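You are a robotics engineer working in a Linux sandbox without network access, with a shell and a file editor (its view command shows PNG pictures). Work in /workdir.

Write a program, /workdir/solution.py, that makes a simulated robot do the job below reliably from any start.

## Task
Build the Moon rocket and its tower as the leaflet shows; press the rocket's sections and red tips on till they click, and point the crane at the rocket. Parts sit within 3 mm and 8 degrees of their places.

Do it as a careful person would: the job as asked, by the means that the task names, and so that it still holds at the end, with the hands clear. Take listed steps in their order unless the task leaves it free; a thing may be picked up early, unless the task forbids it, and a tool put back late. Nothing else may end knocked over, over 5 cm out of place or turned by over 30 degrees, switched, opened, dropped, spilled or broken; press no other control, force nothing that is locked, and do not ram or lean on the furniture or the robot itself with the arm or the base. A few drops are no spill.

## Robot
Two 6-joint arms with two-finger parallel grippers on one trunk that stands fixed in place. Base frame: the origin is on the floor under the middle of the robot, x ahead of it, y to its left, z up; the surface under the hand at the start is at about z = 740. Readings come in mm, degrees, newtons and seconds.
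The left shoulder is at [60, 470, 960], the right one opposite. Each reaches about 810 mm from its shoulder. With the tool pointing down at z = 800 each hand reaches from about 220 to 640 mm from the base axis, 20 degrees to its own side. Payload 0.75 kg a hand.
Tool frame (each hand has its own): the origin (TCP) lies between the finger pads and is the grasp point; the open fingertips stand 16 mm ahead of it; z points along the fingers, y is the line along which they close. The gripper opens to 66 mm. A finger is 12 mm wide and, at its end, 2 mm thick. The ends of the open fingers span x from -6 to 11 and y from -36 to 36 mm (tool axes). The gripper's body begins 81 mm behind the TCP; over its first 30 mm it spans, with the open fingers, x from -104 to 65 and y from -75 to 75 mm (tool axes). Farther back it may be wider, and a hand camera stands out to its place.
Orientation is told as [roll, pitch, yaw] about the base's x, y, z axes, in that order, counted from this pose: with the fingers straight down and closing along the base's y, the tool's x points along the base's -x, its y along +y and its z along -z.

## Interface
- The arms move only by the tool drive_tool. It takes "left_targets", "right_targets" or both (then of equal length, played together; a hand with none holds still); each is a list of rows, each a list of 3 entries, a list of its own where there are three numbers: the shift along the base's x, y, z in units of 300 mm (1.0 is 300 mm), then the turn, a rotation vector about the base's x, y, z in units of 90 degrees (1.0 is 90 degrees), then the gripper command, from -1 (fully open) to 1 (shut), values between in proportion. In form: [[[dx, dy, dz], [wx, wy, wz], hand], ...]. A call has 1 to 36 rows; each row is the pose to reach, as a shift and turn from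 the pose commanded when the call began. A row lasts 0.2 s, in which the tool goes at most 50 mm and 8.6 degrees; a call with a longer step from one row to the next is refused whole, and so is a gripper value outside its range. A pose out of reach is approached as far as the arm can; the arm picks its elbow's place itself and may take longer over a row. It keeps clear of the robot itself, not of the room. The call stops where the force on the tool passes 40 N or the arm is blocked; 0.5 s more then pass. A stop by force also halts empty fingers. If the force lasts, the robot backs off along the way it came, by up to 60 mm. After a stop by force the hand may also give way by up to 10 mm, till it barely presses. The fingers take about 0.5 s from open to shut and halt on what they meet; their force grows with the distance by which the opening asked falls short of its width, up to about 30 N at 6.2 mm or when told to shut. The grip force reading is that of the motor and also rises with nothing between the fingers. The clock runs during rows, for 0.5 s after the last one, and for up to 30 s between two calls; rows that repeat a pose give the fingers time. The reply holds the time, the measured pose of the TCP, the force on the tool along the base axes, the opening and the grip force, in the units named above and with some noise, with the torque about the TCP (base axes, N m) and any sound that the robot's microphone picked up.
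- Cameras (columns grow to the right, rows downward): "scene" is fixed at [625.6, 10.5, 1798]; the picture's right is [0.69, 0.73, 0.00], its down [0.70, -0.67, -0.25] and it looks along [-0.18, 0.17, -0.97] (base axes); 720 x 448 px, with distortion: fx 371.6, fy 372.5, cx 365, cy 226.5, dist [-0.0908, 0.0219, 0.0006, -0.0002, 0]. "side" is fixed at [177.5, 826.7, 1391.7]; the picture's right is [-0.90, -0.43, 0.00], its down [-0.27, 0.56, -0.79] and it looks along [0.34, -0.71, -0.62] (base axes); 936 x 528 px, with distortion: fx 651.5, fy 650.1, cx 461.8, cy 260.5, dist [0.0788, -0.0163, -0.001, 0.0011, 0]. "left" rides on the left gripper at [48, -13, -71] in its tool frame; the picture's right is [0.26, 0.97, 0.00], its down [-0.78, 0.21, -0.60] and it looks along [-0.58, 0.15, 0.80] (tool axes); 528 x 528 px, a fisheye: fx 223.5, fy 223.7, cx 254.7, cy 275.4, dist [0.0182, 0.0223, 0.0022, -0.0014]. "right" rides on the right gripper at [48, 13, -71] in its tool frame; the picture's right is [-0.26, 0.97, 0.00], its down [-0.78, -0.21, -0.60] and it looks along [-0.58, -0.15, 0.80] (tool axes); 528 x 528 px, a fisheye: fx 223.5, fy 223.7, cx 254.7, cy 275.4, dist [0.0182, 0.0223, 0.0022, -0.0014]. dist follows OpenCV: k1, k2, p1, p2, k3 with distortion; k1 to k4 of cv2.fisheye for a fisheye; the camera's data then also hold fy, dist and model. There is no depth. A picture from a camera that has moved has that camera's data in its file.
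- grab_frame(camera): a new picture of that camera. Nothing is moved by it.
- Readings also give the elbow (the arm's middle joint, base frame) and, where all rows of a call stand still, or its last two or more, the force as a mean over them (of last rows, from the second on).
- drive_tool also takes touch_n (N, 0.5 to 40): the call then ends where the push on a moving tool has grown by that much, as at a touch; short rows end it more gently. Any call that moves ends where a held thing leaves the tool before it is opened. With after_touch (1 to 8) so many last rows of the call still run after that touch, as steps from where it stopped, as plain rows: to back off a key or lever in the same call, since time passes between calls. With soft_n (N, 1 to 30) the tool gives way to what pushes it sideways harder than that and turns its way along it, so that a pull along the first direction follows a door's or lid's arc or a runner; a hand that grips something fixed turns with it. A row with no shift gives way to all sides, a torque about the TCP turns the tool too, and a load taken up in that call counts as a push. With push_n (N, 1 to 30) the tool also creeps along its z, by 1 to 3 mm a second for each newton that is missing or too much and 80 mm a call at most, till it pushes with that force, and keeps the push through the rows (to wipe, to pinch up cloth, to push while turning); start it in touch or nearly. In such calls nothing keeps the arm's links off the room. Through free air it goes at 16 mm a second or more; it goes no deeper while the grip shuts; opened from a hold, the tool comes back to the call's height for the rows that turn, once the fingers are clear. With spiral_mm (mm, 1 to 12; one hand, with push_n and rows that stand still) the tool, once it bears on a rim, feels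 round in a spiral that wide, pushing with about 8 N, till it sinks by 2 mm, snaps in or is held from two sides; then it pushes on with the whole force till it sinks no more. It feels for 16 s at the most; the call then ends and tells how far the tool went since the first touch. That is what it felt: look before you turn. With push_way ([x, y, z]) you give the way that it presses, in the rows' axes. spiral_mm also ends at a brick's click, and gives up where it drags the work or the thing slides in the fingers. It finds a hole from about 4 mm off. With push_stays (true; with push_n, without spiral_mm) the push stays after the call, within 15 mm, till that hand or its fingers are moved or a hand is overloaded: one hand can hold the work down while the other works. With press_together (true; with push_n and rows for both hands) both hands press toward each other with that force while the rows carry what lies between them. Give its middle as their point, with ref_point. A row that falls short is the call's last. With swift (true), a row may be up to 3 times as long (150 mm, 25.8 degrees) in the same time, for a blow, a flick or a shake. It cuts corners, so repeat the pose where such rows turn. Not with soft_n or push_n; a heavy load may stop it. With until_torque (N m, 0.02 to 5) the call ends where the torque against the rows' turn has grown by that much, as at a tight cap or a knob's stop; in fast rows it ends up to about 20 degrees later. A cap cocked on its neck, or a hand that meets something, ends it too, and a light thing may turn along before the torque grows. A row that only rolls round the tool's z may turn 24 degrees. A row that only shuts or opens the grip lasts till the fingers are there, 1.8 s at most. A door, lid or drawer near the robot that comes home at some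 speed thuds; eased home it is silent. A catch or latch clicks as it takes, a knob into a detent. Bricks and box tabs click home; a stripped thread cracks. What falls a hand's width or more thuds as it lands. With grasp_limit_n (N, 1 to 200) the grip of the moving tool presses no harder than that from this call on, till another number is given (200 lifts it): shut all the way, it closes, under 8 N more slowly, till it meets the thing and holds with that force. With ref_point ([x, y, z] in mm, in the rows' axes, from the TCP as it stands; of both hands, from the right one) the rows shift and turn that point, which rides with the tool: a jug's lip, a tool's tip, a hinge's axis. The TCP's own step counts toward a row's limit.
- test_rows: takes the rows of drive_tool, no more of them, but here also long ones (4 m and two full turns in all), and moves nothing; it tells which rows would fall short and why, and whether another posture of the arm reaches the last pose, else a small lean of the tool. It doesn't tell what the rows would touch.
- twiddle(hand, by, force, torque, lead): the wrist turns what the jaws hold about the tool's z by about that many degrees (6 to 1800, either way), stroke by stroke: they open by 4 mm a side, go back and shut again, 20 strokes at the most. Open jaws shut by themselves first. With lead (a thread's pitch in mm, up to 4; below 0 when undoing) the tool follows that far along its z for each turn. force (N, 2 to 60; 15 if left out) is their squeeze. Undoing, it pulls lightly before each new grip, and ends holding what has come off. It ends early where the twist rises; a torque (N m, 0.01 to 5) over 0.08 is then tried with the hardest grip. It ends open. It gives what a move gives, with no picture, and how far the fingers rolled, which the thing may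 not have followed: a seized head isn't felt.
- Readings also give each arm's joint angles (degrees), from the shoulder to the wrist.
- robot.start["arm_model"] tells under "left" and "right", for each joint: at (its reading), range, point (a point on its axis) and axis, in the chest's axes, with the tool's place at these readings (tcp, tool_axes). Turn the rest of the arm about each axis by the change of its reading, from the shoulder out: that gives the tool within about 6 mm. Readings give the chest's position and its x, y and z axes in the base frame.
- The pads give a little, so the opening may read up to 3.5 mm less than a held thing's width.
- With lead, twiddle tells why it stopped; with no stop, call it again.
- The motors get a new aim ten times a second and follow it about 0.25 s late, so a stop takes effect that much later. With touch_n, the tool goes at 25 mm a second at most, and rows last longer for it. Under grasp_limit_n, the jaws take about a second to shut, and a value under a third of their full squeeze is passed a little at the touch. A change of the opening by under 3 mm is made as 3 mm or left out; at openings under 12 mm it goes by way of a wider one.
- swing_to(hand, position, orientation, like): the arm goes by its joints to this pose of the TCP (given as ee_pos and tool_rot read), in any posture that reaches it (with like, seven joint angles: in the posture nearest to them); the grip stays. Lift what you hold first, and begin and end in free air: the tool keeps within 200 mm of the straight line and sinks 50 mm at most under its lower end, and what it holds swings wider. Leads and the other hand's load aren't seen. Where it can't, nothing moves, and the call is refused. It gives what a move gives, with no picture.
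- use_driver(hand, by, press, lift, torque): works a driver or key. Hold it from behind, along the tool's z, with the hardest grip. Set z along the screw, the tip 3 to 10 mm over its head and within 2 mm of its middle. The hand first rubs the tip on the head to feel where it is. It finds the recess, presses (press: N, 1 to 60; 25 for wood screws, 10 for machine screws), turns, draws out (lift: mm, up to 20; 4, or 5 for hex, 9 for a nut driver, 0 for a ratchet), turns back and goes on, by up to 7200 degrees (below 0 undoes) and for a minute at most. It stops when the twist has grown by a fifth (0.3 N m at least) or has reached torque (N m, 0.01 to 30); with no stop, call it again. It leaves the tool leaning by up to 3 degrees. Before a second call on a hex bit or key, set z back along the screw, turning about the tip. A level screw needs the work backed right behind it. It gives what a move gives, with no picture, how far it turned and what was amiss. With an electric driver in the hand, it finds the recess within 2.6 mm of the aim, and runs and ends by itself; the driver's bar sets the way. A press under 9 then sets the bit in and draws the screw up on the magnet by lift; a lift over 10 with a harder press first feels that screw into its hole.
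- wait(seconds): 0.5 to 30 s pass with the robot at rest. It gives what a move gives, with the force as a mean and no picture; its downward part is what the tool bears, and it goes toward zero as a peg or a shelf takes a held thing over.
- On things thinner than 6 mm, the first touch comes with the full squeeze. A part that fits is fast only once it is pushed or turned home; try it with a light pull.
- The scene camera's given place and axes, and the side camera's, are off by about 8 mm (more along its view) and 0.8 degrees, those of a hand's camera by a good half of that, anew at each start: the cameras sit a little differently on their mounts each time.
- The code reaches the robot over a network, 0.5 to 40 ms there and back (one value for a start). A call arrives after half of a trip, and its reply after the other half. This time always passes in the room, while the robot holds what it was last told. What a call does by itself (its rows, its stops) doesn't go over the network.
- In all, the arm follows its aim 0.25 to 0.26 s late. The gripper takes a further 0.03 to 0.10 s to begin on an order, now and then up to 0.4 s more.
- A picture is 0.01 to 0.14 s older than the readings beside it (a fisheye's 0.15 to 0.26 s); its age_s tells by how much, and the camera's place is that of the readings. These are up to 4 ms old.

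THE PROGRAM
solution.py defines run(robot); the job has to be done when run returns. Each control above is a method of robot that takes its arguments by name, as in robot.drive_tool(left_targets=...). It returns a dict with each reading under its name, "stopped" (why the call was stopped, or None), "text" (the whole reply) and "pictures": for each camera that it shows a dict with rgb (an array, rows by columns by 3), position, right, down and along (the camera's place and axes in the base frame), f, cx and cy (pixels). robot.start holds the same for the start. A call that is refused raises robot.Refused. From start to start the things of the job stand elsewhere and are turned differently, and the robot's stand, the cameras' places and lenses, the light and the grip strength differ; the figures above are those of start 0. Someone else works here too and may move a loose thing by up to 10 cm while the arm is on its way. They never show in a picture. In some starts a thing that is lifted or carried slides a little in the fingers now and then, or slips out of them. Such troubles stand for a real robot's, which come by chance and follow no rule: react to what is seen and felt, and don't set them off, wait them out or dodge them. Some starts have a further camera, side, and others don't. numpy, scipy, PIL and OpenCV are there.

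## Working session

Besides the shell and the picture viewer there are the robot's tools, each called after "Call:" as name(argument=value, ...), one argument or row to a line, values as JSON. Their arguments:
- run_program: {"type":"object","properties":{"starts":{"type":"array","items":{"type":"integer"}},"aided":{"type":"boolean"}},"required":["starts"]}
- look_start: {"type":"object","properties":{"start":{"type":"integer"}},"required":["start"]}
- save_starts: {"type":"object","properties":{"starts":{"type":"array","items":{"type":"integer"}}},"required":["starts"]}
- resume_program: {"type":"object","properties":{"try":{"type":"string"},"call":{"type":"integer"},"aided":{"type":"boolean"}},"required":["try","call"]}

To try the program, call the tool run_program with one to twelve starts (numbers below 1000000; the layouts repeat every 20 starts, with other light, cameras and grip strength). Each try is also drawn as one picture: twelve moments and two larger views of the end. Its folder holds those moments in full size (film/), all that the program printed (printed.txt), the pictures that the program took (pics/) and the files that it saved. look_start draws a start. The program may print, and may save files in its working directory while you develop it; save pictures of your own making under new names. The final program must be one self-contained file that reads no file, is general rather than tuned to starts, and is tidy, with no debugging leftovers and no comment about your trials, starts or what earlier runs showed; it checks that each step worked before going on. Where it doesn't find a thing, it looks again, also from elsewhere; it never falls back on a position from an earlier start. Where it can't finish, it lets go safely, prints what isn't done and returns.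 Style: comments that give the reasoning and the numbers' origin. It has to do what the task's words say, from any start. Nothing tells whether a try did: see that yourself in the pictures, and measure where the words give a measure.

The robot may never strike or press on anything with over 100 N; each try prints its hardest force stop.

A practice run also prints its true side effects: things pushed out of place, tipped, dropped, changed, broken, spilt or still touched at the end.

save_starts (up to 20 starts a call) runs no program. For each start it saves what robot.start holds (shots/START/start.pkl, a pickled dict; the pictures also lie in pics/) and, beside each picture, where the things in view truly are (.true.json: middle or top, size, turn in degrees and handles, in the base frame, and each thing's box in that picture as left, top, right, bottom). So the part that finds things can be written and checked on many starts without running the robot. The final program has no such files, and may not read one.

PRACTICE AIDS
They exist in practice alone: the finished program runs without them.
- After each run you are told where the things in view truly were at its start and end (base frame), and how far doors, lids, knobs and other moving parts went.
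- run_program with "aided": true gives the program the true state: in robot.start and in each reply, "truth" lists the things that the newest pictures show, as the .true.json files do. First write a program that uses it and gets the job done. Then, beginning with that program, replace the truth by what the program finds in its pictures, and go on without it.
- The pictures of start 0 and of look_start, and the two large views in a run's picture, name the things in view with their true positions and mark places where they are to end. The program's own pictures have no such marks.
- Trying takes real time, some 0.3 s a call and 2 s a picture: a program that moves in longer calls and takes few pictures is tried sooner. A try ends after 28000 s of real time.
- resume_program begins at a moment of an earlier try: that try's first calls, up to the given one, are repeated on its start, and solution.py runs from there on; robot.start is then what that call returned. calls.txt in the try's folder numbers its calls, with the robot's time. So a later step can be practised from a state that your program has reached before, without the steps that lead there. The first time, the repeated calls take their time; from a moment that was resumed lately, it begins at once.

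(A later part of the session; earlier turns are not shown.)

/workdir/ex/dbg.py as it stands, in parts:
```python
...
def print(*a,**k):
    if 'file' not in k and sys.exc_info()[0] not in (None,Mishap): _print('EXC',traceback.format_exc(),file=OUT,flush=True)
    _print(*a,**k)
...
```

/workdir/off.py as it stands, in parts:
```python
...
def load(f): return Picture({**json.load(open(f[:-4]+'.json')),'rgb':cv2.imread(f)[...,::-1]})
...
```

View /workdir/v/a.png

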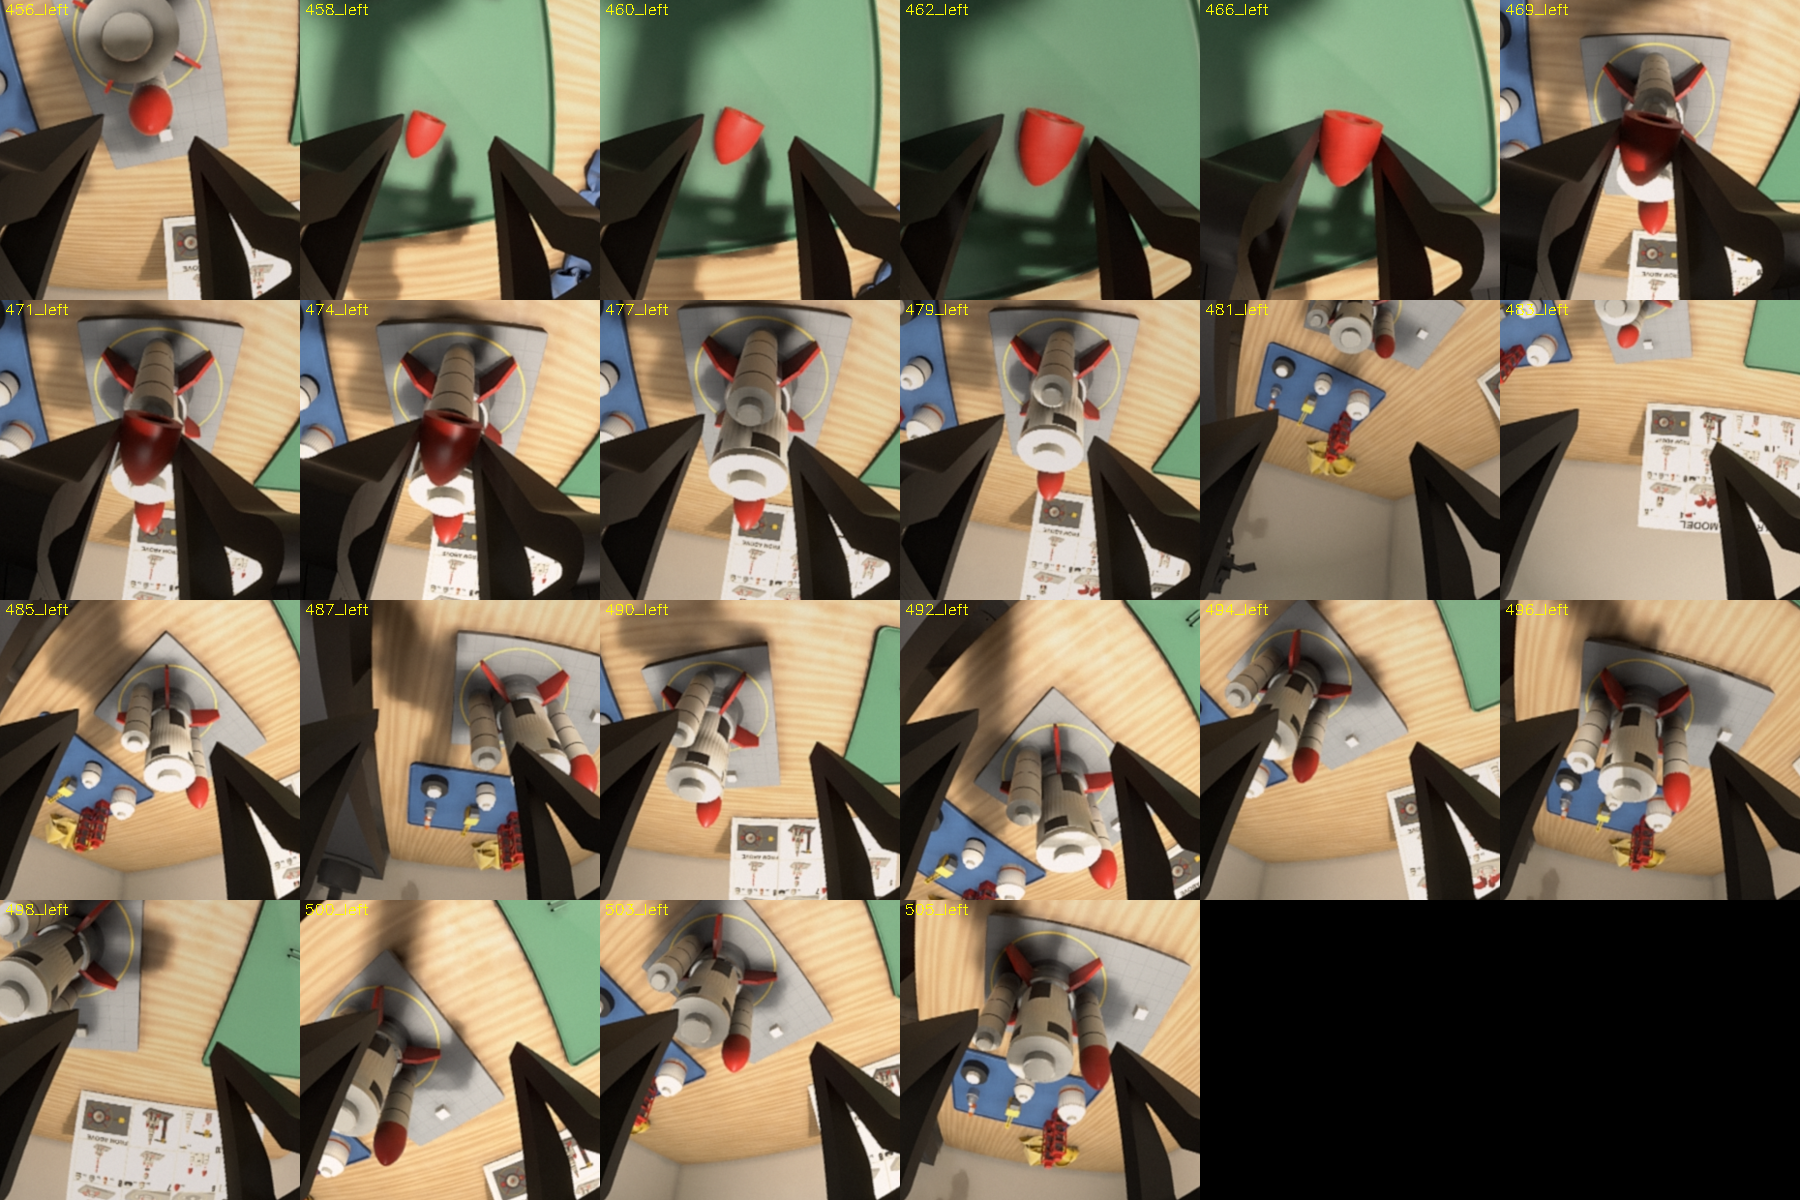

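```bash
cd /workdir; python - <<'EOF'
import cv2,json,numpy as np
ims=[]
for n in (466,469,471,474,477,479):
    im=cv2.imread(f'runs/054_start350012/pics/{n}_left.png')[150:340,160:350]
    im=(255*(im/255.)**0.6).astype(np.uint8)
    im=cv2.resize(im,(570,570),interpolation=cv2.INTER_CUBIC); cv2.putText(im,str(n),(4,14),0,.5,(0,255,255)); ims.append(im)
    j=json.load(open(f'runs/054_start350012/pics/{n}_left.json'))
    print(n,{k:(np.round(v,3).tolist() if k in('position','along','right','down') else None) for k,v in j.items() if k in('position','along','right','down')})
cv2.imwrite('v/a.png',np.vstack([np.hstack(ims[:3]),np.hstack(ims[3:])]))
print(j.keys())
EOF
cat src/i_steps.py; cat src/c_models.py
```

```text
466 {'position': [419.8, 366.6, 865.9], 'right': [0.174, 0.962, 0.21], 'down': [0.95, -0.22, 0.221], 'along': [0.259, 0.161, -0.952]}
469 {'position': [271.9, 80.6, 981.1], 'right': [-0.16, 0.987, -0.032], 'down': [0.765, 0.144, 0.627], 'along': [0.624, 0.076, -0.778]}
471 {'position': [254.6, 86.1, 958.2], 'right': [-0.166, 0.982, -0.088], 'down': [0.641, 0.176, 0.747], 'along': [0.749, 0.068, -0.659]}
474 {'position': [253.2, 88.1, 949.7], 'right': [-0.164, 0.981, -0.105], 'down': [0.642, 0.187, 0.744], 'along': [0.749, 0.055, -0.66]}
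477 {'position': [259.2, 88.5, 951.7], 'right': [-0.166, 0.98, -0.114], 'down': [0.609, 0.193, 0.769], 'along': [0.775, 0.059, -0.629]}
479 {'position': [247.6, 89.2, 982.2], 'right': [-0.165, 0.979, -0.117], 'down': [0.607, 0.194, 0.771], 'along': [0.778, 0.056, -0.626]}
dict_keys(['position', 'right', 'down', 'along', 'f', 'cx', 'cy', 'fy', 'dist', 'model', 'age_s'])
# ------------------------------------------------------------------ the leaflet

class Step:
    """One part's place: its pose on the part of an earlier step (base; None is the pad).

    entry is the height above that place at which the part first meets its peg or slot,
    and aside how far along the base's x it must keep from that place on its way down."""

    def __init__(self, title, name, base, local, entry, clicks=False, aside=0.0):
        self.title, self.name, self.base, self.local = title, name, base, local
        self.entry, self.clicks, self.aside = entry, clicks, aside
        self.part, self.fast = None, False  # what is in this place, and whether it has clicked

    def ground(self, pad):
        return self.base.part if self.base else pad

    def station(self, pad):
        return Station(self.ground(pad).T @ self.local, self.entry + 8, self)


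def leaflet_steps():
    """The leaflet's steps in its order; the steps within one inner list may come in any order."""
    tail = Step("tail section", "tail", None, upright(ROCKET_X, 0, PAD_TOP, 45), 9.9)
    fins = [Step("fin", "fin", tail, turn("z", yaw) @ shift(FIN_RADIUS), 34.2) for yaw in (0, 90, 180, 270)]
    first = Step("first stage", "first", tail, shift(z=34.2), 8.9, True)
    # A booster stands only 1.4 mm from the tail, and would land on its rim if it came straight down.
    boosters = [Step("booster", "booster", None, shift(ROCKET_X + side * BOOSTER_OFFSET, 0, PAD_TOP), 11.9,
                     aside=side * 7) for side in (-1, 1)]
    tips = [Step("red tip", "tip", booster, shift(z=99.1), 7.8, True) for booster in boosters]
    ring = Step("black ring", "ring", first, shift(z=80.4), 8.9, True)
    second = Step("second stage", "second", ring, shift(z=16.2), 9.0, True)
    third = Step("third stage", "third", second, shift(z=56.6), 8.8, True)
    capsule = Step("capsule", "capsule", third, shift(z=39.6), 7.8, True)
    escape = Step("escape tower", "escape", capsule, shift(z=27.3), 6.6, True)
    lower = Step("lower tower section", "tower", None, shift(TOWER_X, 0, PAD_TOP), 11.9)
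    upper = Step("upper tower section", "tower", lower, shift(z=100.2), 11.8)
    crane = Step("crane", "crane", upper, shift(z=100.2), 11.8)  # its jib is along the pad's x, toward the rocket
    return [[tail], fins, [first], boosters, tips, [ring], [second], [third], [capsule], [escape],
            [lower], [upper], [crane]]


def rehearse(outlines, pad, trays, loose, obstacles):
    """What each step would cost with the pad at some place, worked out on copies of the parts; 20 stands for no way."""
    loose = [Body(part.name, part.shape, part.T) for part in loose]
    bodies, costs = [pad, *trays, *loose, *obstacles], []
    for group in leaflet_steps():
        while goals := [step.station(pad) for step in group if step.part is None]:
            cost, leg, part = next_carry(outlines, [pad, *trays], bodies, loose, goals)
            goal = leg.goal if leg else goals[0]
            goal.step.part, part.T = part, goal.T
            loose.remove(part)
            costs.append(min(cost, 20))
    return np.array(costs)
# ------------------------------------------------------------------ the kit
# Dimensions are measured from pictures of the kit. A part's origin is the middle of its foot.

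TABLE_Z, TRAY_FLOOR, PAD_TOP = 740.0, 4.0, 22.0
WORK_AREA = (200.0, -650.0), (800.0, 650.0)  # the corners of what the arms can reach of the table
ROCKET_X, TOWER_X, BOOSTER_OFFSET = 40.0, -75.0, 44.5  # along the pad's length
FIN_RADIUS = 41.2  # from the rocket's axis to the middle of a fin whose rail is in its slot


def round_peg(z0, z1, radius, bevel=0.8):
    return lathe((z0, radius), (z1 - bevel, radius, "white"), (z1, radius - bevel, "white"))


def square_peg(z0, z1, half, paint, place=np.eye(4)):
    rings = (half, z0), (half, z1 - 1), (half - 1, z1)
    return Hull(apply(place, [(a * r, b * r, z) for a in (-1, 1) for b in (-1, 1) for r, z in rings]), paint)


def pad_shape():
    z = PAD_TOP
    solids = [box(-114, 114, -74.3, 74.3, 0, z, "slate", "grey"), Cone(z, z + 0.02, 36.7, 36.7, "slate", x=ROCKET_X),
              Hull(apply(upright(ROCKET_X, 0, z, 45), box(-9.1, 9.1, -9.1, 9.1, 0, 9.9, "white").corners), "white"),
              box(TOWER_X - 7, TOWER_X + 7, -7, 7, z, z + 11.9, "white")]
    solids += [Cone(z, z + 11.9, 5.9, 5.9, "white", x=ROCKET_X + side * BOOSTER_OFFSET) for side in (-1, 1)]
    lines = [(*circle(ROCKET_X, 0, z, 65.8), YELLOW_LINE)]
    lines += [(*segment((k * 230 / 12, -71, z), (k * 230 / 12, 71, z), 4), DARK_LINE) for k in range(-5, 6)]
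    lines += [(*segment((-111, k * 150 / 8, z), (111, k * 150 / 8, z), 4), DARK_LINE) for k in range(-3, 4)]
    return Shape(solids, lines, doubt=0.25)


def tray_shape(paint):
    solids = [box(-136, 136, -106, 106, 0.6, TRAY_FLOOR, paint)]
    for yaw, (out, along) in zip((0, 90, 180, 270), ((140, 110), (110, 140)) * 2):
        rim = (out - 0.6, 0.5), (out - 0.2, 8.6), (out - 3.5, 8.6), (out - 5, 0.5)
        corners = [(x, side * (along - 11), z) for x, z in rim for side in (-1, 1)]
        solids.append(Hull(apply(turn("z", yaw), corners), paint))
    return Shape(solids, rounded=True, doubt=0.7)


def leaflet_shape():
    """A card that faces its -x and leans back by 30 degrees over its foot plate."""
    card = [(x + thick, y, z) for x, z in ((0, 0), (151, 262)) for y in (-211, 211) for thick in (0, 2)]
    return Shape([Hull(card, "white"), box(2, 148, -211, 211, 0, 2, "white")], rounded=True, doubt=2.0)


def stand_shape():
    """The plate that both arms are bolted to."""
    return Shape([box(-400, 185, -650, 650, 700, 835, "unknown")])


def tail_shape():
    """The four T-slots are drawn as dark inlays."""
    solids = lathe((0, 30.1), (32.2, 30.1, "mirror"), (34.2, 28.1, "mirror", "white")) + round_peg(34.2, 43.1, 12.1)
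    profile = (18.4, 0), (30.12, 0), (30.12, 32.2), (28.1, 34.22), (18.4, 34.22)
    neck = [(x, y, z) for y in (-2.33, 2.33) for x, z in profile]
    for yaw in (0, 90, 180, 270):
        solids += [box(13.8, 18.4, -4.3, 4.3, 33, 34.22, "slot", yaw=yaw), Hull(apply(turn("z", yaw), neck), "slot")]
    return Shape(solids)


def fin_shape():
    profile = (-23.1, 0), (27.1, 0), (27.1, 16.9), (5.2, 33.2), (-23.1, 33.2)
    plate = [(x, y, z) for y in (-1.9, 1.9) for x, z in profile]
    return Shape([Hull(plate, "red"), box(-27.1, -23.1, -3.9, 3.9, 0, 33.2, "red")])


def tower_shape():
    return Shape([box(-13.2, 13.2, -13.2, 13.2, z0, z1, paint)
                  for z0, z1, paint in ((0, 14, "red"), (14, 97.3, "lattice"), (97.3, 100.2, "red"))]
                 + [square_peg(100.2, 112, 6.9, "red")])


def crane_shape():
    return Shape([box(-13, 13, -13, 13, 0, 29.8, "yellow"), box(-29.9, -13, -8.8, 8.8, 14.4, 28.5, "grey"),
                  box(13, 79.3, -4.2, 4.2, 20.4, 29, "yellow")])


def finger_shapes(side):
    """The blade and the knuckle of a finger, from its inner face at the tip; side is the sign of its y."""
    def blade(z):
        back = 16 - z
        return [(x, side * y, z) for x in (7.4 + 0.198 * back, -2.4 - 0.354 * back)
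                for y in (0.25 + 0.095 * back, 2.2 + 0.428 * back)]

    knuckle = [(x, side * y, z) for y in (5.5, 31)
               for x, z in ((19, -37), (29, -43), (31, -53), (26, -63), (22, -85), (-26, -85), (-30, -54), (10, -54))]
    return Shape([Hull(blade(16) + blade(-55), "hand")], rounded=True), Shape([Hull(knuckle, "hand")])


FINGERS = {side: finger_shapes(side) for side in (-1, 1)}
# The outline of the last 12 mm of a blade, seen along the line of closing.
FINGER_END = np.array([(x, 0, z) for points, _ in FINGERS[1][0].solids[0].creases for x, _, z in points if z > 4])
RAIL = Shape([box(-35, 20, -80, 80, -103, -74, "hand")])  # what the fingers slide on
SHAPES = {
    "tail": tail_shape(),
    "fin": fin_shape(),
    "first": Shape(lathe((0, 25.1), (75.7, 25.1, "white"), (80.4, 25.1, "mirror", "white"))
                   + round_peg(80.4, 89.3, 11.9)),
    "booster": Shape(lathe((0, 13), (12.6, 13, "mirror"), (99.1, 13, "white")) + round_peg(99.1, 106.9, 7),
                     [(*circle(0, 0, z, 13), DARK_LINE) for z in (35.6, 59.7, 83.8)]),
    "tip": Shape(lathe((0, 12.9), *((z, r, "red") for z, r in ((7.8, 12.9), (12.7, 12.55), (17.6, 11.5), (22.4, 9.6),
                                                                (26.3, 7.6), (29.7, 5.2), (33.6, 1)))), rounded=True),
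    "ring": Shape(lathe((0, 25.1), (16.2, 25.1, "black", "slate")) + round_peg(16.2, 25.2, 12.1)),
    "second": Shape(lathe((0, 25.1), (8.6, 25.1, "white"), (13.2, 25.1, "orange"), (44.4, 25.1, "white"),
                          (56.6, 17.6, "white")) + round_peg(56.6, 65.4, 9)),
    "third": Shape(lathe((0, 17.5), (7, 17.5, "black"), (28.1, 17.5, "white"), (39.6, 12.6, "white"))
                   + round_peg(39.6, 47.4, 7), [(*circle(0, 0, 25.9, 17.5), DARK_LINE)]),
    "capsule": Shape(lathe((0, 12.5), (17.6, 12.5, "mirror"), (27.3, 7.4, "mirror", "steel"))
                     + round_peg(27.3, 33.9, 3.7, 0.5)),
    "escape": Shape(lathe((0, 7.4), (11.2, 7.4, "orange"))
                    + lathe((11.2, 5.8), (23.9, 5.8, "white"), (32.5, 1.2, "orange"))),
    "tower": tower_shape(),
    "crane": crane_shape(),
}
```

View /workdir/v/a.png

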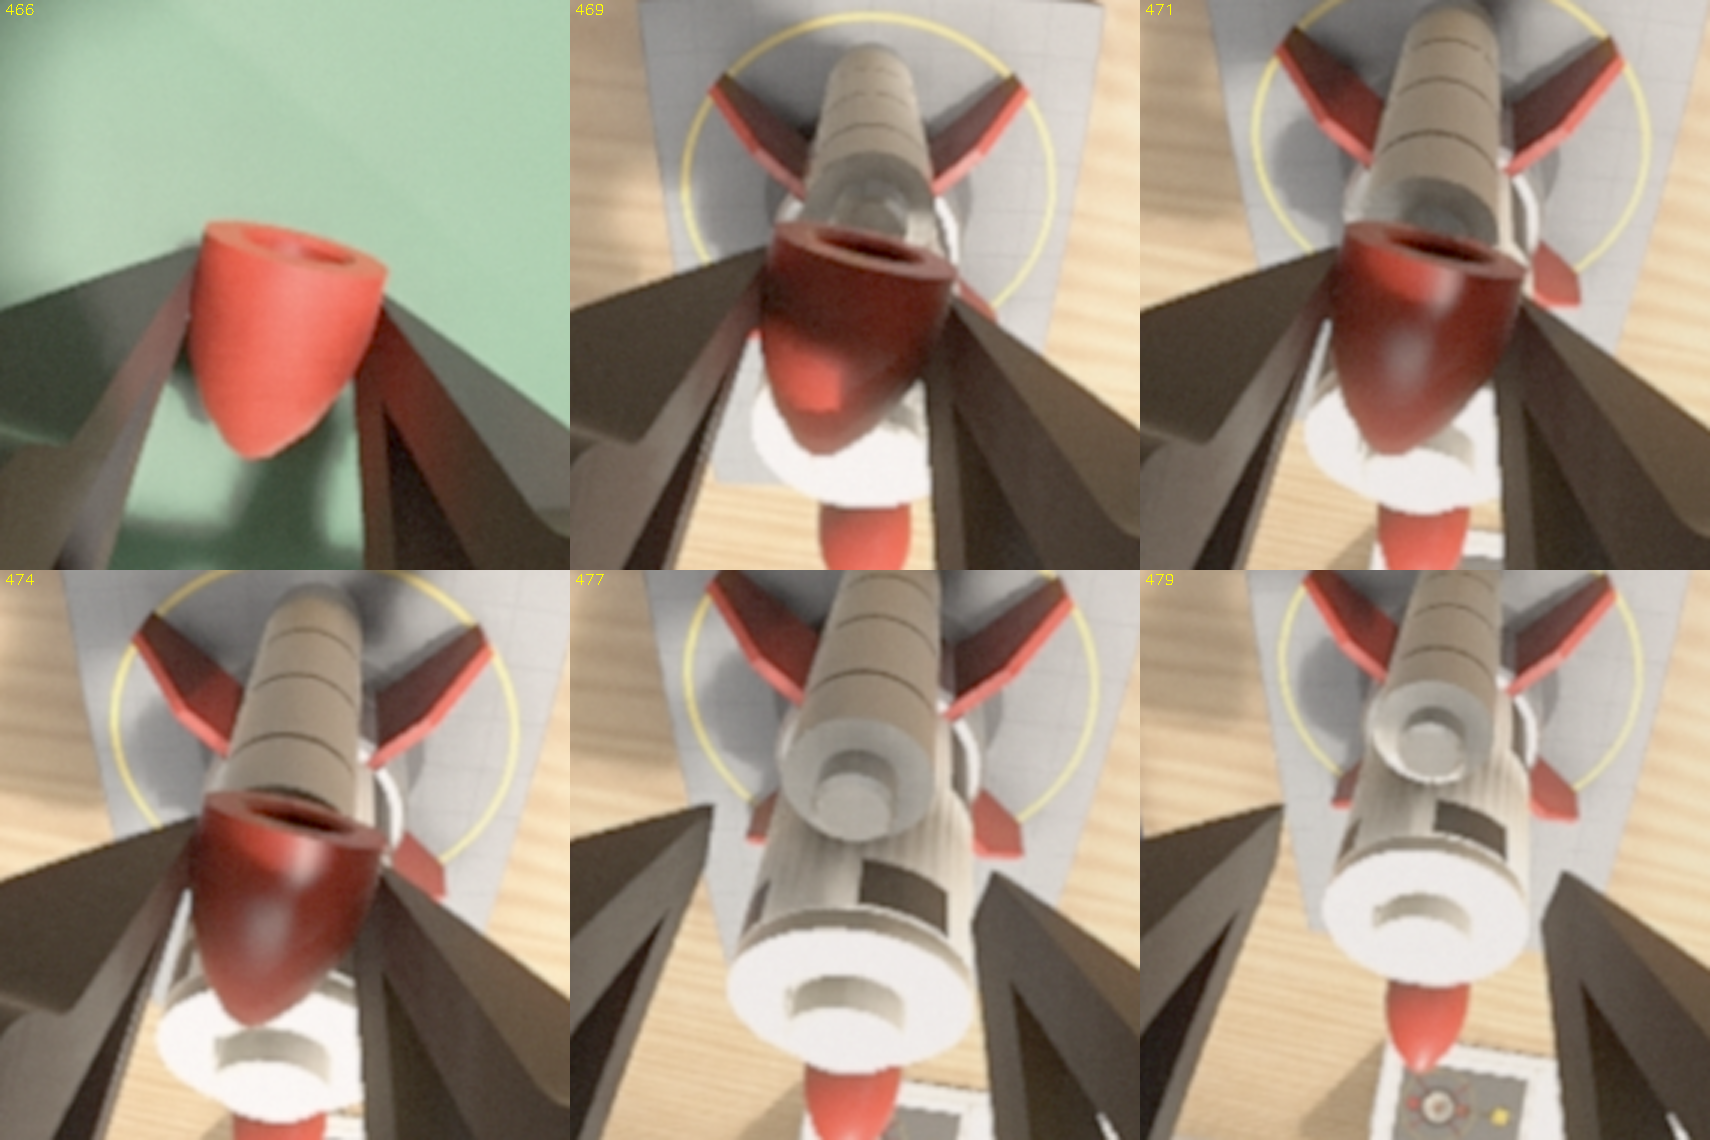

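```bash
cd /workdir; cat src/g_plan.py
```

```text
# ------------------------------------------------------------------ planning

GRIP_POINT = shift(2, 0, 6)  # the middle of the pads' ends, in the tool's frame
FINGER_GAP = 8.0  # between each open finger and the part: thrice the usual error of an approach
STRETCH = 0.983  # of the arm's length; the elbow is then bent by 21 degrees
ROUND = 15  # a round part is tried at headings this far apart


class Kind:
    """How the parts of one shape are handled.

    period is the turn that leaves the shape the same, width its size between the fingers,
    grips the points (x, z) for the middle of the pads, headings the ways that the hand may face; force is the grip (N).
    neck is the height of a shoulder that the fingertips can push on, and their opening there.
    sure is the share of its edges that makes a find beyond doubt: five sixths of what such a part usually shows."""

    def __init__(self, name, sure, period, width, grips, headings=(0,), force=24, neck=None):
        self.name, self.shape, self.period, self.width = name, SHAPES[name], period, width
        self.sure, self.force, self.neck = sure, force, neck
        self.opening = min(OPEN, width + 2 * FINGER_GAP)
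        self.skin = self.shape.skin(6)
        self.spins = np.array([turn("z", angle) for angle in range(0, 360, period)])
        tilts = [sign * tilt for tilt in (12, 24, 34, 43, 49, 54, 62, 75, 90, 105) for sign in (1, -1)] + [0]
        # The first grip is the surest, and an upright hand sees the pad best and presses straightest.
        options = [(0.2 * rank, grip, heading) for rank, grip in enumerate(grips) for heading in headings]
        options = list(itertools.product(options, tilts))
        self.holds = np.array([upright(x, 0, z, heading) @ turn("y", -tilt) @ TOOL_DOWN @ inverse(GRIP_POINT)
                               for (_, (x, z), heading), tilt in options])
        self.costs = np.array([cost + 0.4 * (tilt / 45) ** 2 for (cost, _, _), tilt in options])


KINDS = {kind.name: kind for kind in (
    Kind("tail", 0.66, 90, 60.2, [(0, 23)], range(0, 90, ROUND)),
    Kind("fin", 0.72, 360, 3.8, [(4, 25), (10, 22), (16, 18)], (0, 180), force=200),
    Kind("first", 0.55, ROUND, 50.2, [(0, 60), (0, 70)], neck=(80.4, 27)),
    Kind("booster", 0.65, ROUND, 26, [(0, 80), (0, 91)]),
    Kind("tip", 0.75, ROUND, 26, [(0, 13)], force=19, neck=(14, 13)),  # a thin shell, which 30 N can shatter
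    Kind("ring", 0.72, ROUND, 50.2, [(0, 14)], neck=(16.2, 27)),
    Kind("second", 0.56, ROUND, 50.2, [(0, 34)], neck=(56.6, 21)),
    Kind("third", 0.66, ROUND, 35, [(0, 21)], neck=(39.6, 17)),
    Kind("capsule", 0.70, ROUND, 25, [(0, 15)], neck=(27.3, 10)),
    Kind("escape", 0.62, ROUND, 14.8, [(0, 14)], neck=(11.2, 9.5)),
    Kind("tower", 0.66, 90, 26.4, [(0, 80), (0, 92)]),
    Kind("crane", 0.72, 360, 26, [(0, 19), (-7, 20), (-13, 21), (-19, 21)], (0, 180)),
)}


class Outline:
    """An arm's hand and forearm as points, to measure how much room they have.

    Room is the distance from the nearest thing as a share of what is comfortable:
    5 mm for the fingers and what they carry, 15 mm for the rest, whose size is less well known."""

    LEAST = 0.4

    def __init__(self, arm):
        self.arm = arm
        y = -13 * arm.side
        self.body = Shape([box(*span, "hand") for span in (
            (-35, 25, -80, 80, -103, -72), (-30, 30, -20, 20, -135, -103),  # the fingers' rail, the motor
            (25, 63, y - 12, y + 12, -95, -75),  # the camera
            (-122, -77, -22, 22, -142, -92), (-77, -30, -22, 22, -142, -100),  # an unused camera, its bracket
            (-45, 25, -40, 40, -220, -135))]).skin(9)  # the wrist
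        blade, knuckle = FINGERS[1]
        self.finger = np.vstack([blade.skin(4), knuckle.skin(8)])
        self.forearm = Shape([box(0, arm.chain.fore, -30, 30, -30, 30, "hand")]).skin(20)

    def room(self, q, opening, bodies, load=np.zeros((0, 3)), between=None):
        """The room at the joint angles q. load are points that ride with the tool, between a body amid the fingers."""
        joints, axes, _ = self.arm.chain.frames(q + self.arm.error[:6])
        finger = self.finger + (0, opening / 2, 0)
        points = np.vstack([apply(self.arm.tool_at(q), np.vstack([finger, finger * (1, -1, 1), load, self.body])),
                            apply(pose(joints[2], np.c_[axes[3], axes[1], np.cross(axes[3], axes[1])]), self.forearm)])
        comfort = np.where(np.arange(len(points)) < 2 * len(finger) + len(load), 5.0, 15.0)
        room = ((points[:, 2] - TABLE_Z) / comfort).min()
        if between:
            room = min(room, between.distance(points[comfort > 5]).min() / 10)
        for body in bodies:
            local = apply(inverse(body.T), points)
            near = np.all((local > body.shape.low - 45) & (local < body.shape.high + 45), axis=1)
            if near.any():
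                room = min(room, (body.shape.distance(local[near]) / comfort[near]).min())
        return room


def strain(arm, tools):
    """How awkward tool poses are for an arm: 0 for an easy one, inf for one that it can't take."""
    q, stretch = arm.angles(tools), arm.chain.stretch(tools)
    # What lies just beyond a comfortable stretch is reached by leaning the hand; that lifts the upper arm too.
    q[..., 1] -= np.radians(300) * np.clip(stretch - STRETCH, 0, 0.012)
    spare = np.degrees(np.minimum(q - arm.chain.limits[:, 0], arm.chain.limits[:, 1] - q))
    roll, pitch, spin = np.moveaxis(np.degrees(q[..., 3:]), -1, 0)
    # A straight elbow or wrist is singular: small shifts of the tool then need large turns.
    cost = (np.maximum(stretch - 0.9, 0) / 0.065) ** 3 + (np.maximum(stretch - STRETCH, 0) / 0.005) ** 2 \
        + (np.maximum(32 - pitch, 0) / 12) ** 2 + 0.5 * (roll / 90) ** 2 + 0.3 * (spin / 150) ** 2
    possible = (stretch < 1.008) & (stretch > 0.4) & (pitch > 14) & np.all(spare > (5, 1.5, 2, 12, 5, 12), axis=-1)
    return np.where(possible, cost, np.inf)


def leaned(arm, tool, pivot, most=3.5):
    """The tool's pose, leaned about a point toward the shoulder if the arm would be too straight.

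    3.5 degrees is what the play of a peg or slot takes while it is only just entered."""
    wrist = arm.chain.wrist(tool)
    excess = norm(wrist) * (1 - STRETCH / arm.chain.stretch(tool))
    axis = np.cross(wrist, wrist + arm.chain.shoulder - pivot) * (1, 1, 0)
    angle = np.clip(excess * norm(wrist) / (norm(axis) + 1), 0, np.radians(most))
    return pose(pivot, rotation(unit(axis) * angle)) @ shift(*-pivot) @ tool


def on_tiptoe(tool, height):
    """The tool's pose, shifted for the lowest corners of its fingers to be on the z axis at some height."""
    end = apply(tool, FINGER_END)
    lowest = end[:, 2].min()
    return shift(*-end[end[:, 2] < lowest + 3, :2].mean(0), height - lowest) @ tool


class Station:
    """A pose that a part may be put at or taken from, coming straight down by rise (mm)."""

    def __init__(self, T, rise, step=None):
        self.T, self.rise, self.step = T, rise, step


class Leg:
    """The first carry of a series: an arm takes a part in this hold and puts it at a station, on its way to a goal.

    At each end, spin is the turn of the part's shape that is meant, and rise the height at which the hand is free."""

    def __init__(self, planner, series):
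        take, put = series[:2]
        _, arm, hold, _ = take
        self.arm, self.hold = planner.outlines[arm].arm, planner.kind.holds[hold]
        self.station, self.goal = planner.stations[put[0]], planner.stations[series[-1][0]]
        self.spin, self.end_spin = (planner.kind.spins[end[3]] for end in (take, put))
        self.rise, self.end_rise = (planner.rises[end[0], hold, end[3]] for end in (take, put))


class Planner:
    """Finds the cheapest series of carries that brings a part to one of its goals.

    A part that no one hand can both take and fit is set down on the way and taken anew.
    Postures are priced all at once; the slow test for room is made only for those on the cheapest series."""

    LEG_COST = 4.0  # a further carry is about as risky as the most awkward posture

    def __init__(self, outlines, part, goals, rests, bodies, chance=0.0):
        """chance adds so much at random to the costs, lest a series that has failed be tried over and over."""
        self.outlines, self.kind = outlines, KINDS[part.name]
        self.bodies = [body for body in bodies if body is not part]
        self.stations = [Station(part.T, 0)] + goals + rests
        self.goals = np.arange(len(goals)) + 1
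        kind, places = self.kind, np.array([station.T for station in self.stations])
        self.tools = places[:, None, None] @ kind.spins @ kind.holds[:, None]  # station, hold, spin
        # The hand has to get high enough for the fingertips to clear the part, or for the part to clear its peg.
        tops = np.array([apply(T, kind.skin)[:, 2].max() for T in places])
        self.rises = np.maximum(tops[:, None, None] + 22 - self.tools[..., 2, 3],
                                np.array([station.rise for station in self.stations])[:, None, None])
        self.costs = np.stack([self.prices(outline) for outline in outlines], 1)  # station, arm, hold, spin
        self.costs += chance * np.random.default_rng().random(self.costs.shape[:3])[..., None]
        self.tested = np.zeros(self.costs.shape, bool)
        self.least = self.costs.min(-1)

    def prices(self, outline):
        """The cost of each of an arm's postures, at the worse end of its rise; none may put the hand in the table."""
        corners, costs = outline.body[ConvexHull(outline.body).vertices], []
        for first in range(0, len(self.tools), 20):  # all stations at once would fill 150 MB
            tools, rises = self.tools[first:first + 20], self.rises[first:first + 20]
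            raised = tools.copy()
            raised[..., 2, 3] += rises
            cost = np.maximum(strain(outline.arm, tools), strain(outline.arm, raised)) + self.kind.costs[:, None] / 2
            lowest = (tools[..., 2, :3] @ corners.T).min(-1) + tools[..., 2, 3]
            costs.append(np.where(lowest < TABLE_Z + 6, np.inf, cost))
        return np.concatenate(costs)

    def test(self, index):
        station, arm, hold, spin = index
        outline, tool = self.outlines[arm], self.tools[station, hold, spin]
        part, room = Body(self.kind.name, self.kind.shape, self.stations[station].T), 1.0
        # The test begins 3 mm up, since the fingertips are meant to come close to what a low part stands on.
        for height in np.linspace(3, self.rises[station, hold, spin], 3):
            q = outline.arm.angles(leaned(outline.arm, shift(0, 0, height) @ tool, part.T[:3, 3] + (0, 0, height)))
            room = min(room, outline.room(q, self.kind.opening, self.bodies, between=part))
            if room < outline.LEAST:
                break
        self.costs[index] += 8 * (1 - room) ** 2 if room >= outline.LEAST else np.inf
        self.tested[index] = True
        self.least[index[:3]] = self.costs[index[:3]].min()

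    def cheapest(self):
        """The cost and the takes and puts (station, arm, hold, spin) of the cheapest series of up to three carries."""
        least = self.least.reshape(len(self.stations), -1)
        reached, trail, best = np.r_[0, np.full(len(least) - 1, np.inf)], [], (np.inf, [])
        for _ in range(3):
            taken = reached[:, None] + least
            put = taken.min(0) + least + self.LEG_COST
            trail.insert(0, (taken.argmin(0), put.argmin(1)))
            reached = put.min(1)
            station = self.goals[reached[self.goals].argmin()]
            if reached[station] < best[0]:
                best = reached[station], []
                for came_from, carried_by in trail:
                    way = np.unravel_index(carried_by[station], self.least.shape[1:])
                    ends = came_from[carried_by[station]], station
                    best[1][:0] = [(end, *way, self.costs[(end, *way)].argmin()) for end in ends]
                    station = ends[0]
            reached[self.goals] = np.inf
        return best

    def plan(self):
        """What the cheapest series with room enough costs beyond one easy carry, and its first carry (or None)."""
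        for _ in range(3000):
            cost, series = self.cheapest()
            untested = [index for index in series if not self.tested[index]]
            if not series:
                break
            if not untested:
                return cost - self.LEG_COST, Leg(self, series)
            for index in untested:
                self.test(index)
        return np.inf, None


def floor_under(landmarks, spots):
    """The height of the flat surface under spots (x, y), and how far each is from the nearest edge of one."""
    height, margin = np.full(len(spots), TABLE_Z), np.full(len(spots), np.inf)
    for body in landmarks:
        floor = body.shape.solids[0].corners.max(0)
        beyond = (abs((spots - body.T[:2, 3]) @ body.T[:2, :2]) - floor[:2]).max(1)
        height[beyond < 0] += floor[2]
        margin = np.minimum(margin, abs(beyond))
    return height, margin


def lattice(low, high, spacing):
    return np.stack(np.meshgrid(*(np.arange(a, b, spacing) for a, b in zip(low, high))), -1).reshape(-1, 2)


def resting_places(landmarks, things, kind, lying=None):
    """Free, flat spots between and on the landmarks, where a part can be stood, or be laid as it lies at a pose."""
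    attitudes = [turn("z", yaw) for yaw in range(0, kind.period, 30)]
    foot, wide = norm(kind.skin[kind.skin[:, 2] < 1, :2]).max(), kind.shape.radius_xy
    if lying is not None:
        centred = pose(axes=lying[:3, :3]) @ shift(*-kind.shape.middle)
        attitudes += [upright(0, 0, -apply(centred, kind.skin)[:, 2].min(), yaw) @ centred for yaw in range(0, 360, 45)]
        foot = wide = max(wide, kind.shape.radius)
    outline = ConvexHull(np.vstack([apply(body.T, body.shape.solids[0].corners)[:, :2] for body in landmarks]))
    grid = lattice(outline.min_bound, outline.max_bound, 12)
    grid = grid[(grid @ outline.equations[:, :2].T + outline.equations[:, 2]).max(1) < -foot]
    height, margin = floor_under(landmarks, grid)
    spots, flat = np.c_[grid, height], margin > foot + 10
    for body in things:
        solids = [solid for solid in body.shape.solids if solid.corners[:, 2].max() > PAD_TOP + 1] \
            if body in landmarks else body.shape.solids
        for solid, height in itertools.product(solids, (3, 10)):
            flat &= solid.distance(apply(inverse(body.T), spots + (0, 0, height))) > wide + 14
    chosen = []
    for spot in spots[flat]:
        if all(norm(spot - other) > 30 for other in chosen):
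            chosen.append(spot)
    return [Station(shift(*spot) @ attitude, 15) for spot in chosen for attitude in attitudes]


def next_carry(outlines, landmarks, bodies, loose, goals, bumps=(), chance=0.0):
    """The cost of the best way to any of these goals, its first carry (None if there is no way) and its part.

    Nothing is set down on the way where one of the bumps is."""
    kind, plans = KINDS[goals[0].step.name], []
    for part in (part for part in loose if part.name == kind.name):
        free = [goal for goal in goals if all(other is part or norm((other.T - goal.T)[:3, 3]) > 25 for other in loose)]
        others = [body for body in (*bodies, *bumps) if body is not part]
        rests = resting_places(landmarks, others, kind, part.T if lies(part) else None)
        plans.append((*(Planner(outlines, part, free, rests, bodies, chance).plan() if free else (np.inf, None)), part))
    # A part that lies has the fewest ways to a place, so it gets first choice.
    return min(plans, key=lambda plan: (plan[1] is None, not lies(plan[2]), plan[0]))


def route(outline, goal, bodies):
    """Joint angles that take the hand and its load up, across and down to a pose, or None.

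    The way is as low as there is room for; where going over things won't do, it leads round them."""
    arm = outline.arm
    load = apply(arm.held.local, KINDS[arm.held.name].skin) if arm.held else np.zeros((0, 3))
    bodies = [body for body in bodies if not body.rides(arm)]

    def room(path):
        return min(outline.room(q, max(arm.width, arm.opening), bodies, load) for q in path)

    def column(T, top, lean):
        """Poses from T up to a height. Where the arm would get too straight, the hand is leaned and then drawn in."""
        longest = max(STRETCH * (arm.chain.upper + arm.chain.fore), norm(arm.chain.wrist(T)))
        yield T
        for rise in np.linspace(0, top - T[2, 3], 2 + int((top - T[2, 3]) / 40))[1:]:
            high = leaned(arm, shift(0, 0, rise) @ T, T[:3, 3] + (0, 0, rise), min(lean, rise / 5))
            wrist = arm.chain.wrist(high)
            inward = max(norm(wrist[:2]) - np.sqrt(max(longest ** 2 - wrist[2] ** 2, 1)), 0)
            yield shift(*-inward * unit(wrist[:2])) @ high

    def through(poses):
        return [q for start, end in zip(poses, poses[1:]) for q in arm.line(start, end, 20)]

    way, options = unit(goal[:2, 3] - arm.T[:2, 3]), [(0.3, None)]
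    asides, extras = (0, 130, -130, 240, -240), (0, 20, 45, 75, 110, 150, 200, 260, 320)
    for lean, aside, extra in itertools.product((0, 12), asides, extras):
        rising, landing = (list(column(T, max(arm.T[2, 3], goal[2, 3]) + extra, lean)) for T in (arm.T, goal))
        up, down = through(rising), through(landing[::-1])
        corners = [up[-1], arm.feasible(arm.angles(landing[-1]))]
        if lean and min(q[4] for q in corners) < np.radians(14):  # the wrist would be all but straight
            continue
        if aside:
            middle = shift(-aside * way[1], aside * way[0]) @ arm.tool_at(np.mean(corners, 0))
            if strain(arm, middle) > 6:
                continue
            corners.insert(1, arm.angles(middle))
        # The arm trails its command, so it would cut the corners if their rows weren't repeated.
        across = [q for start, end in zip(corners, corners[1:]) for q in [start] + arm.sweep(start, end)]
        fine = across + [(a + b) / 2 for a, b in zip(across, across[1:])]
        # Fast travel wants more than twice the room of slow work; the ways up and down begin where it is tight.
        margin = min(room(fine) / 2.4, room(up[1:] + down[:-1] + across[:1]) / 0.8)
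        options.append((margin, up + across + across[-1:] + down))
        if margin >= 1 or (aside and max(option[0] for option in options) > 0.6):
            break
    return max(options, key=lambda option: option[0])[1]
```

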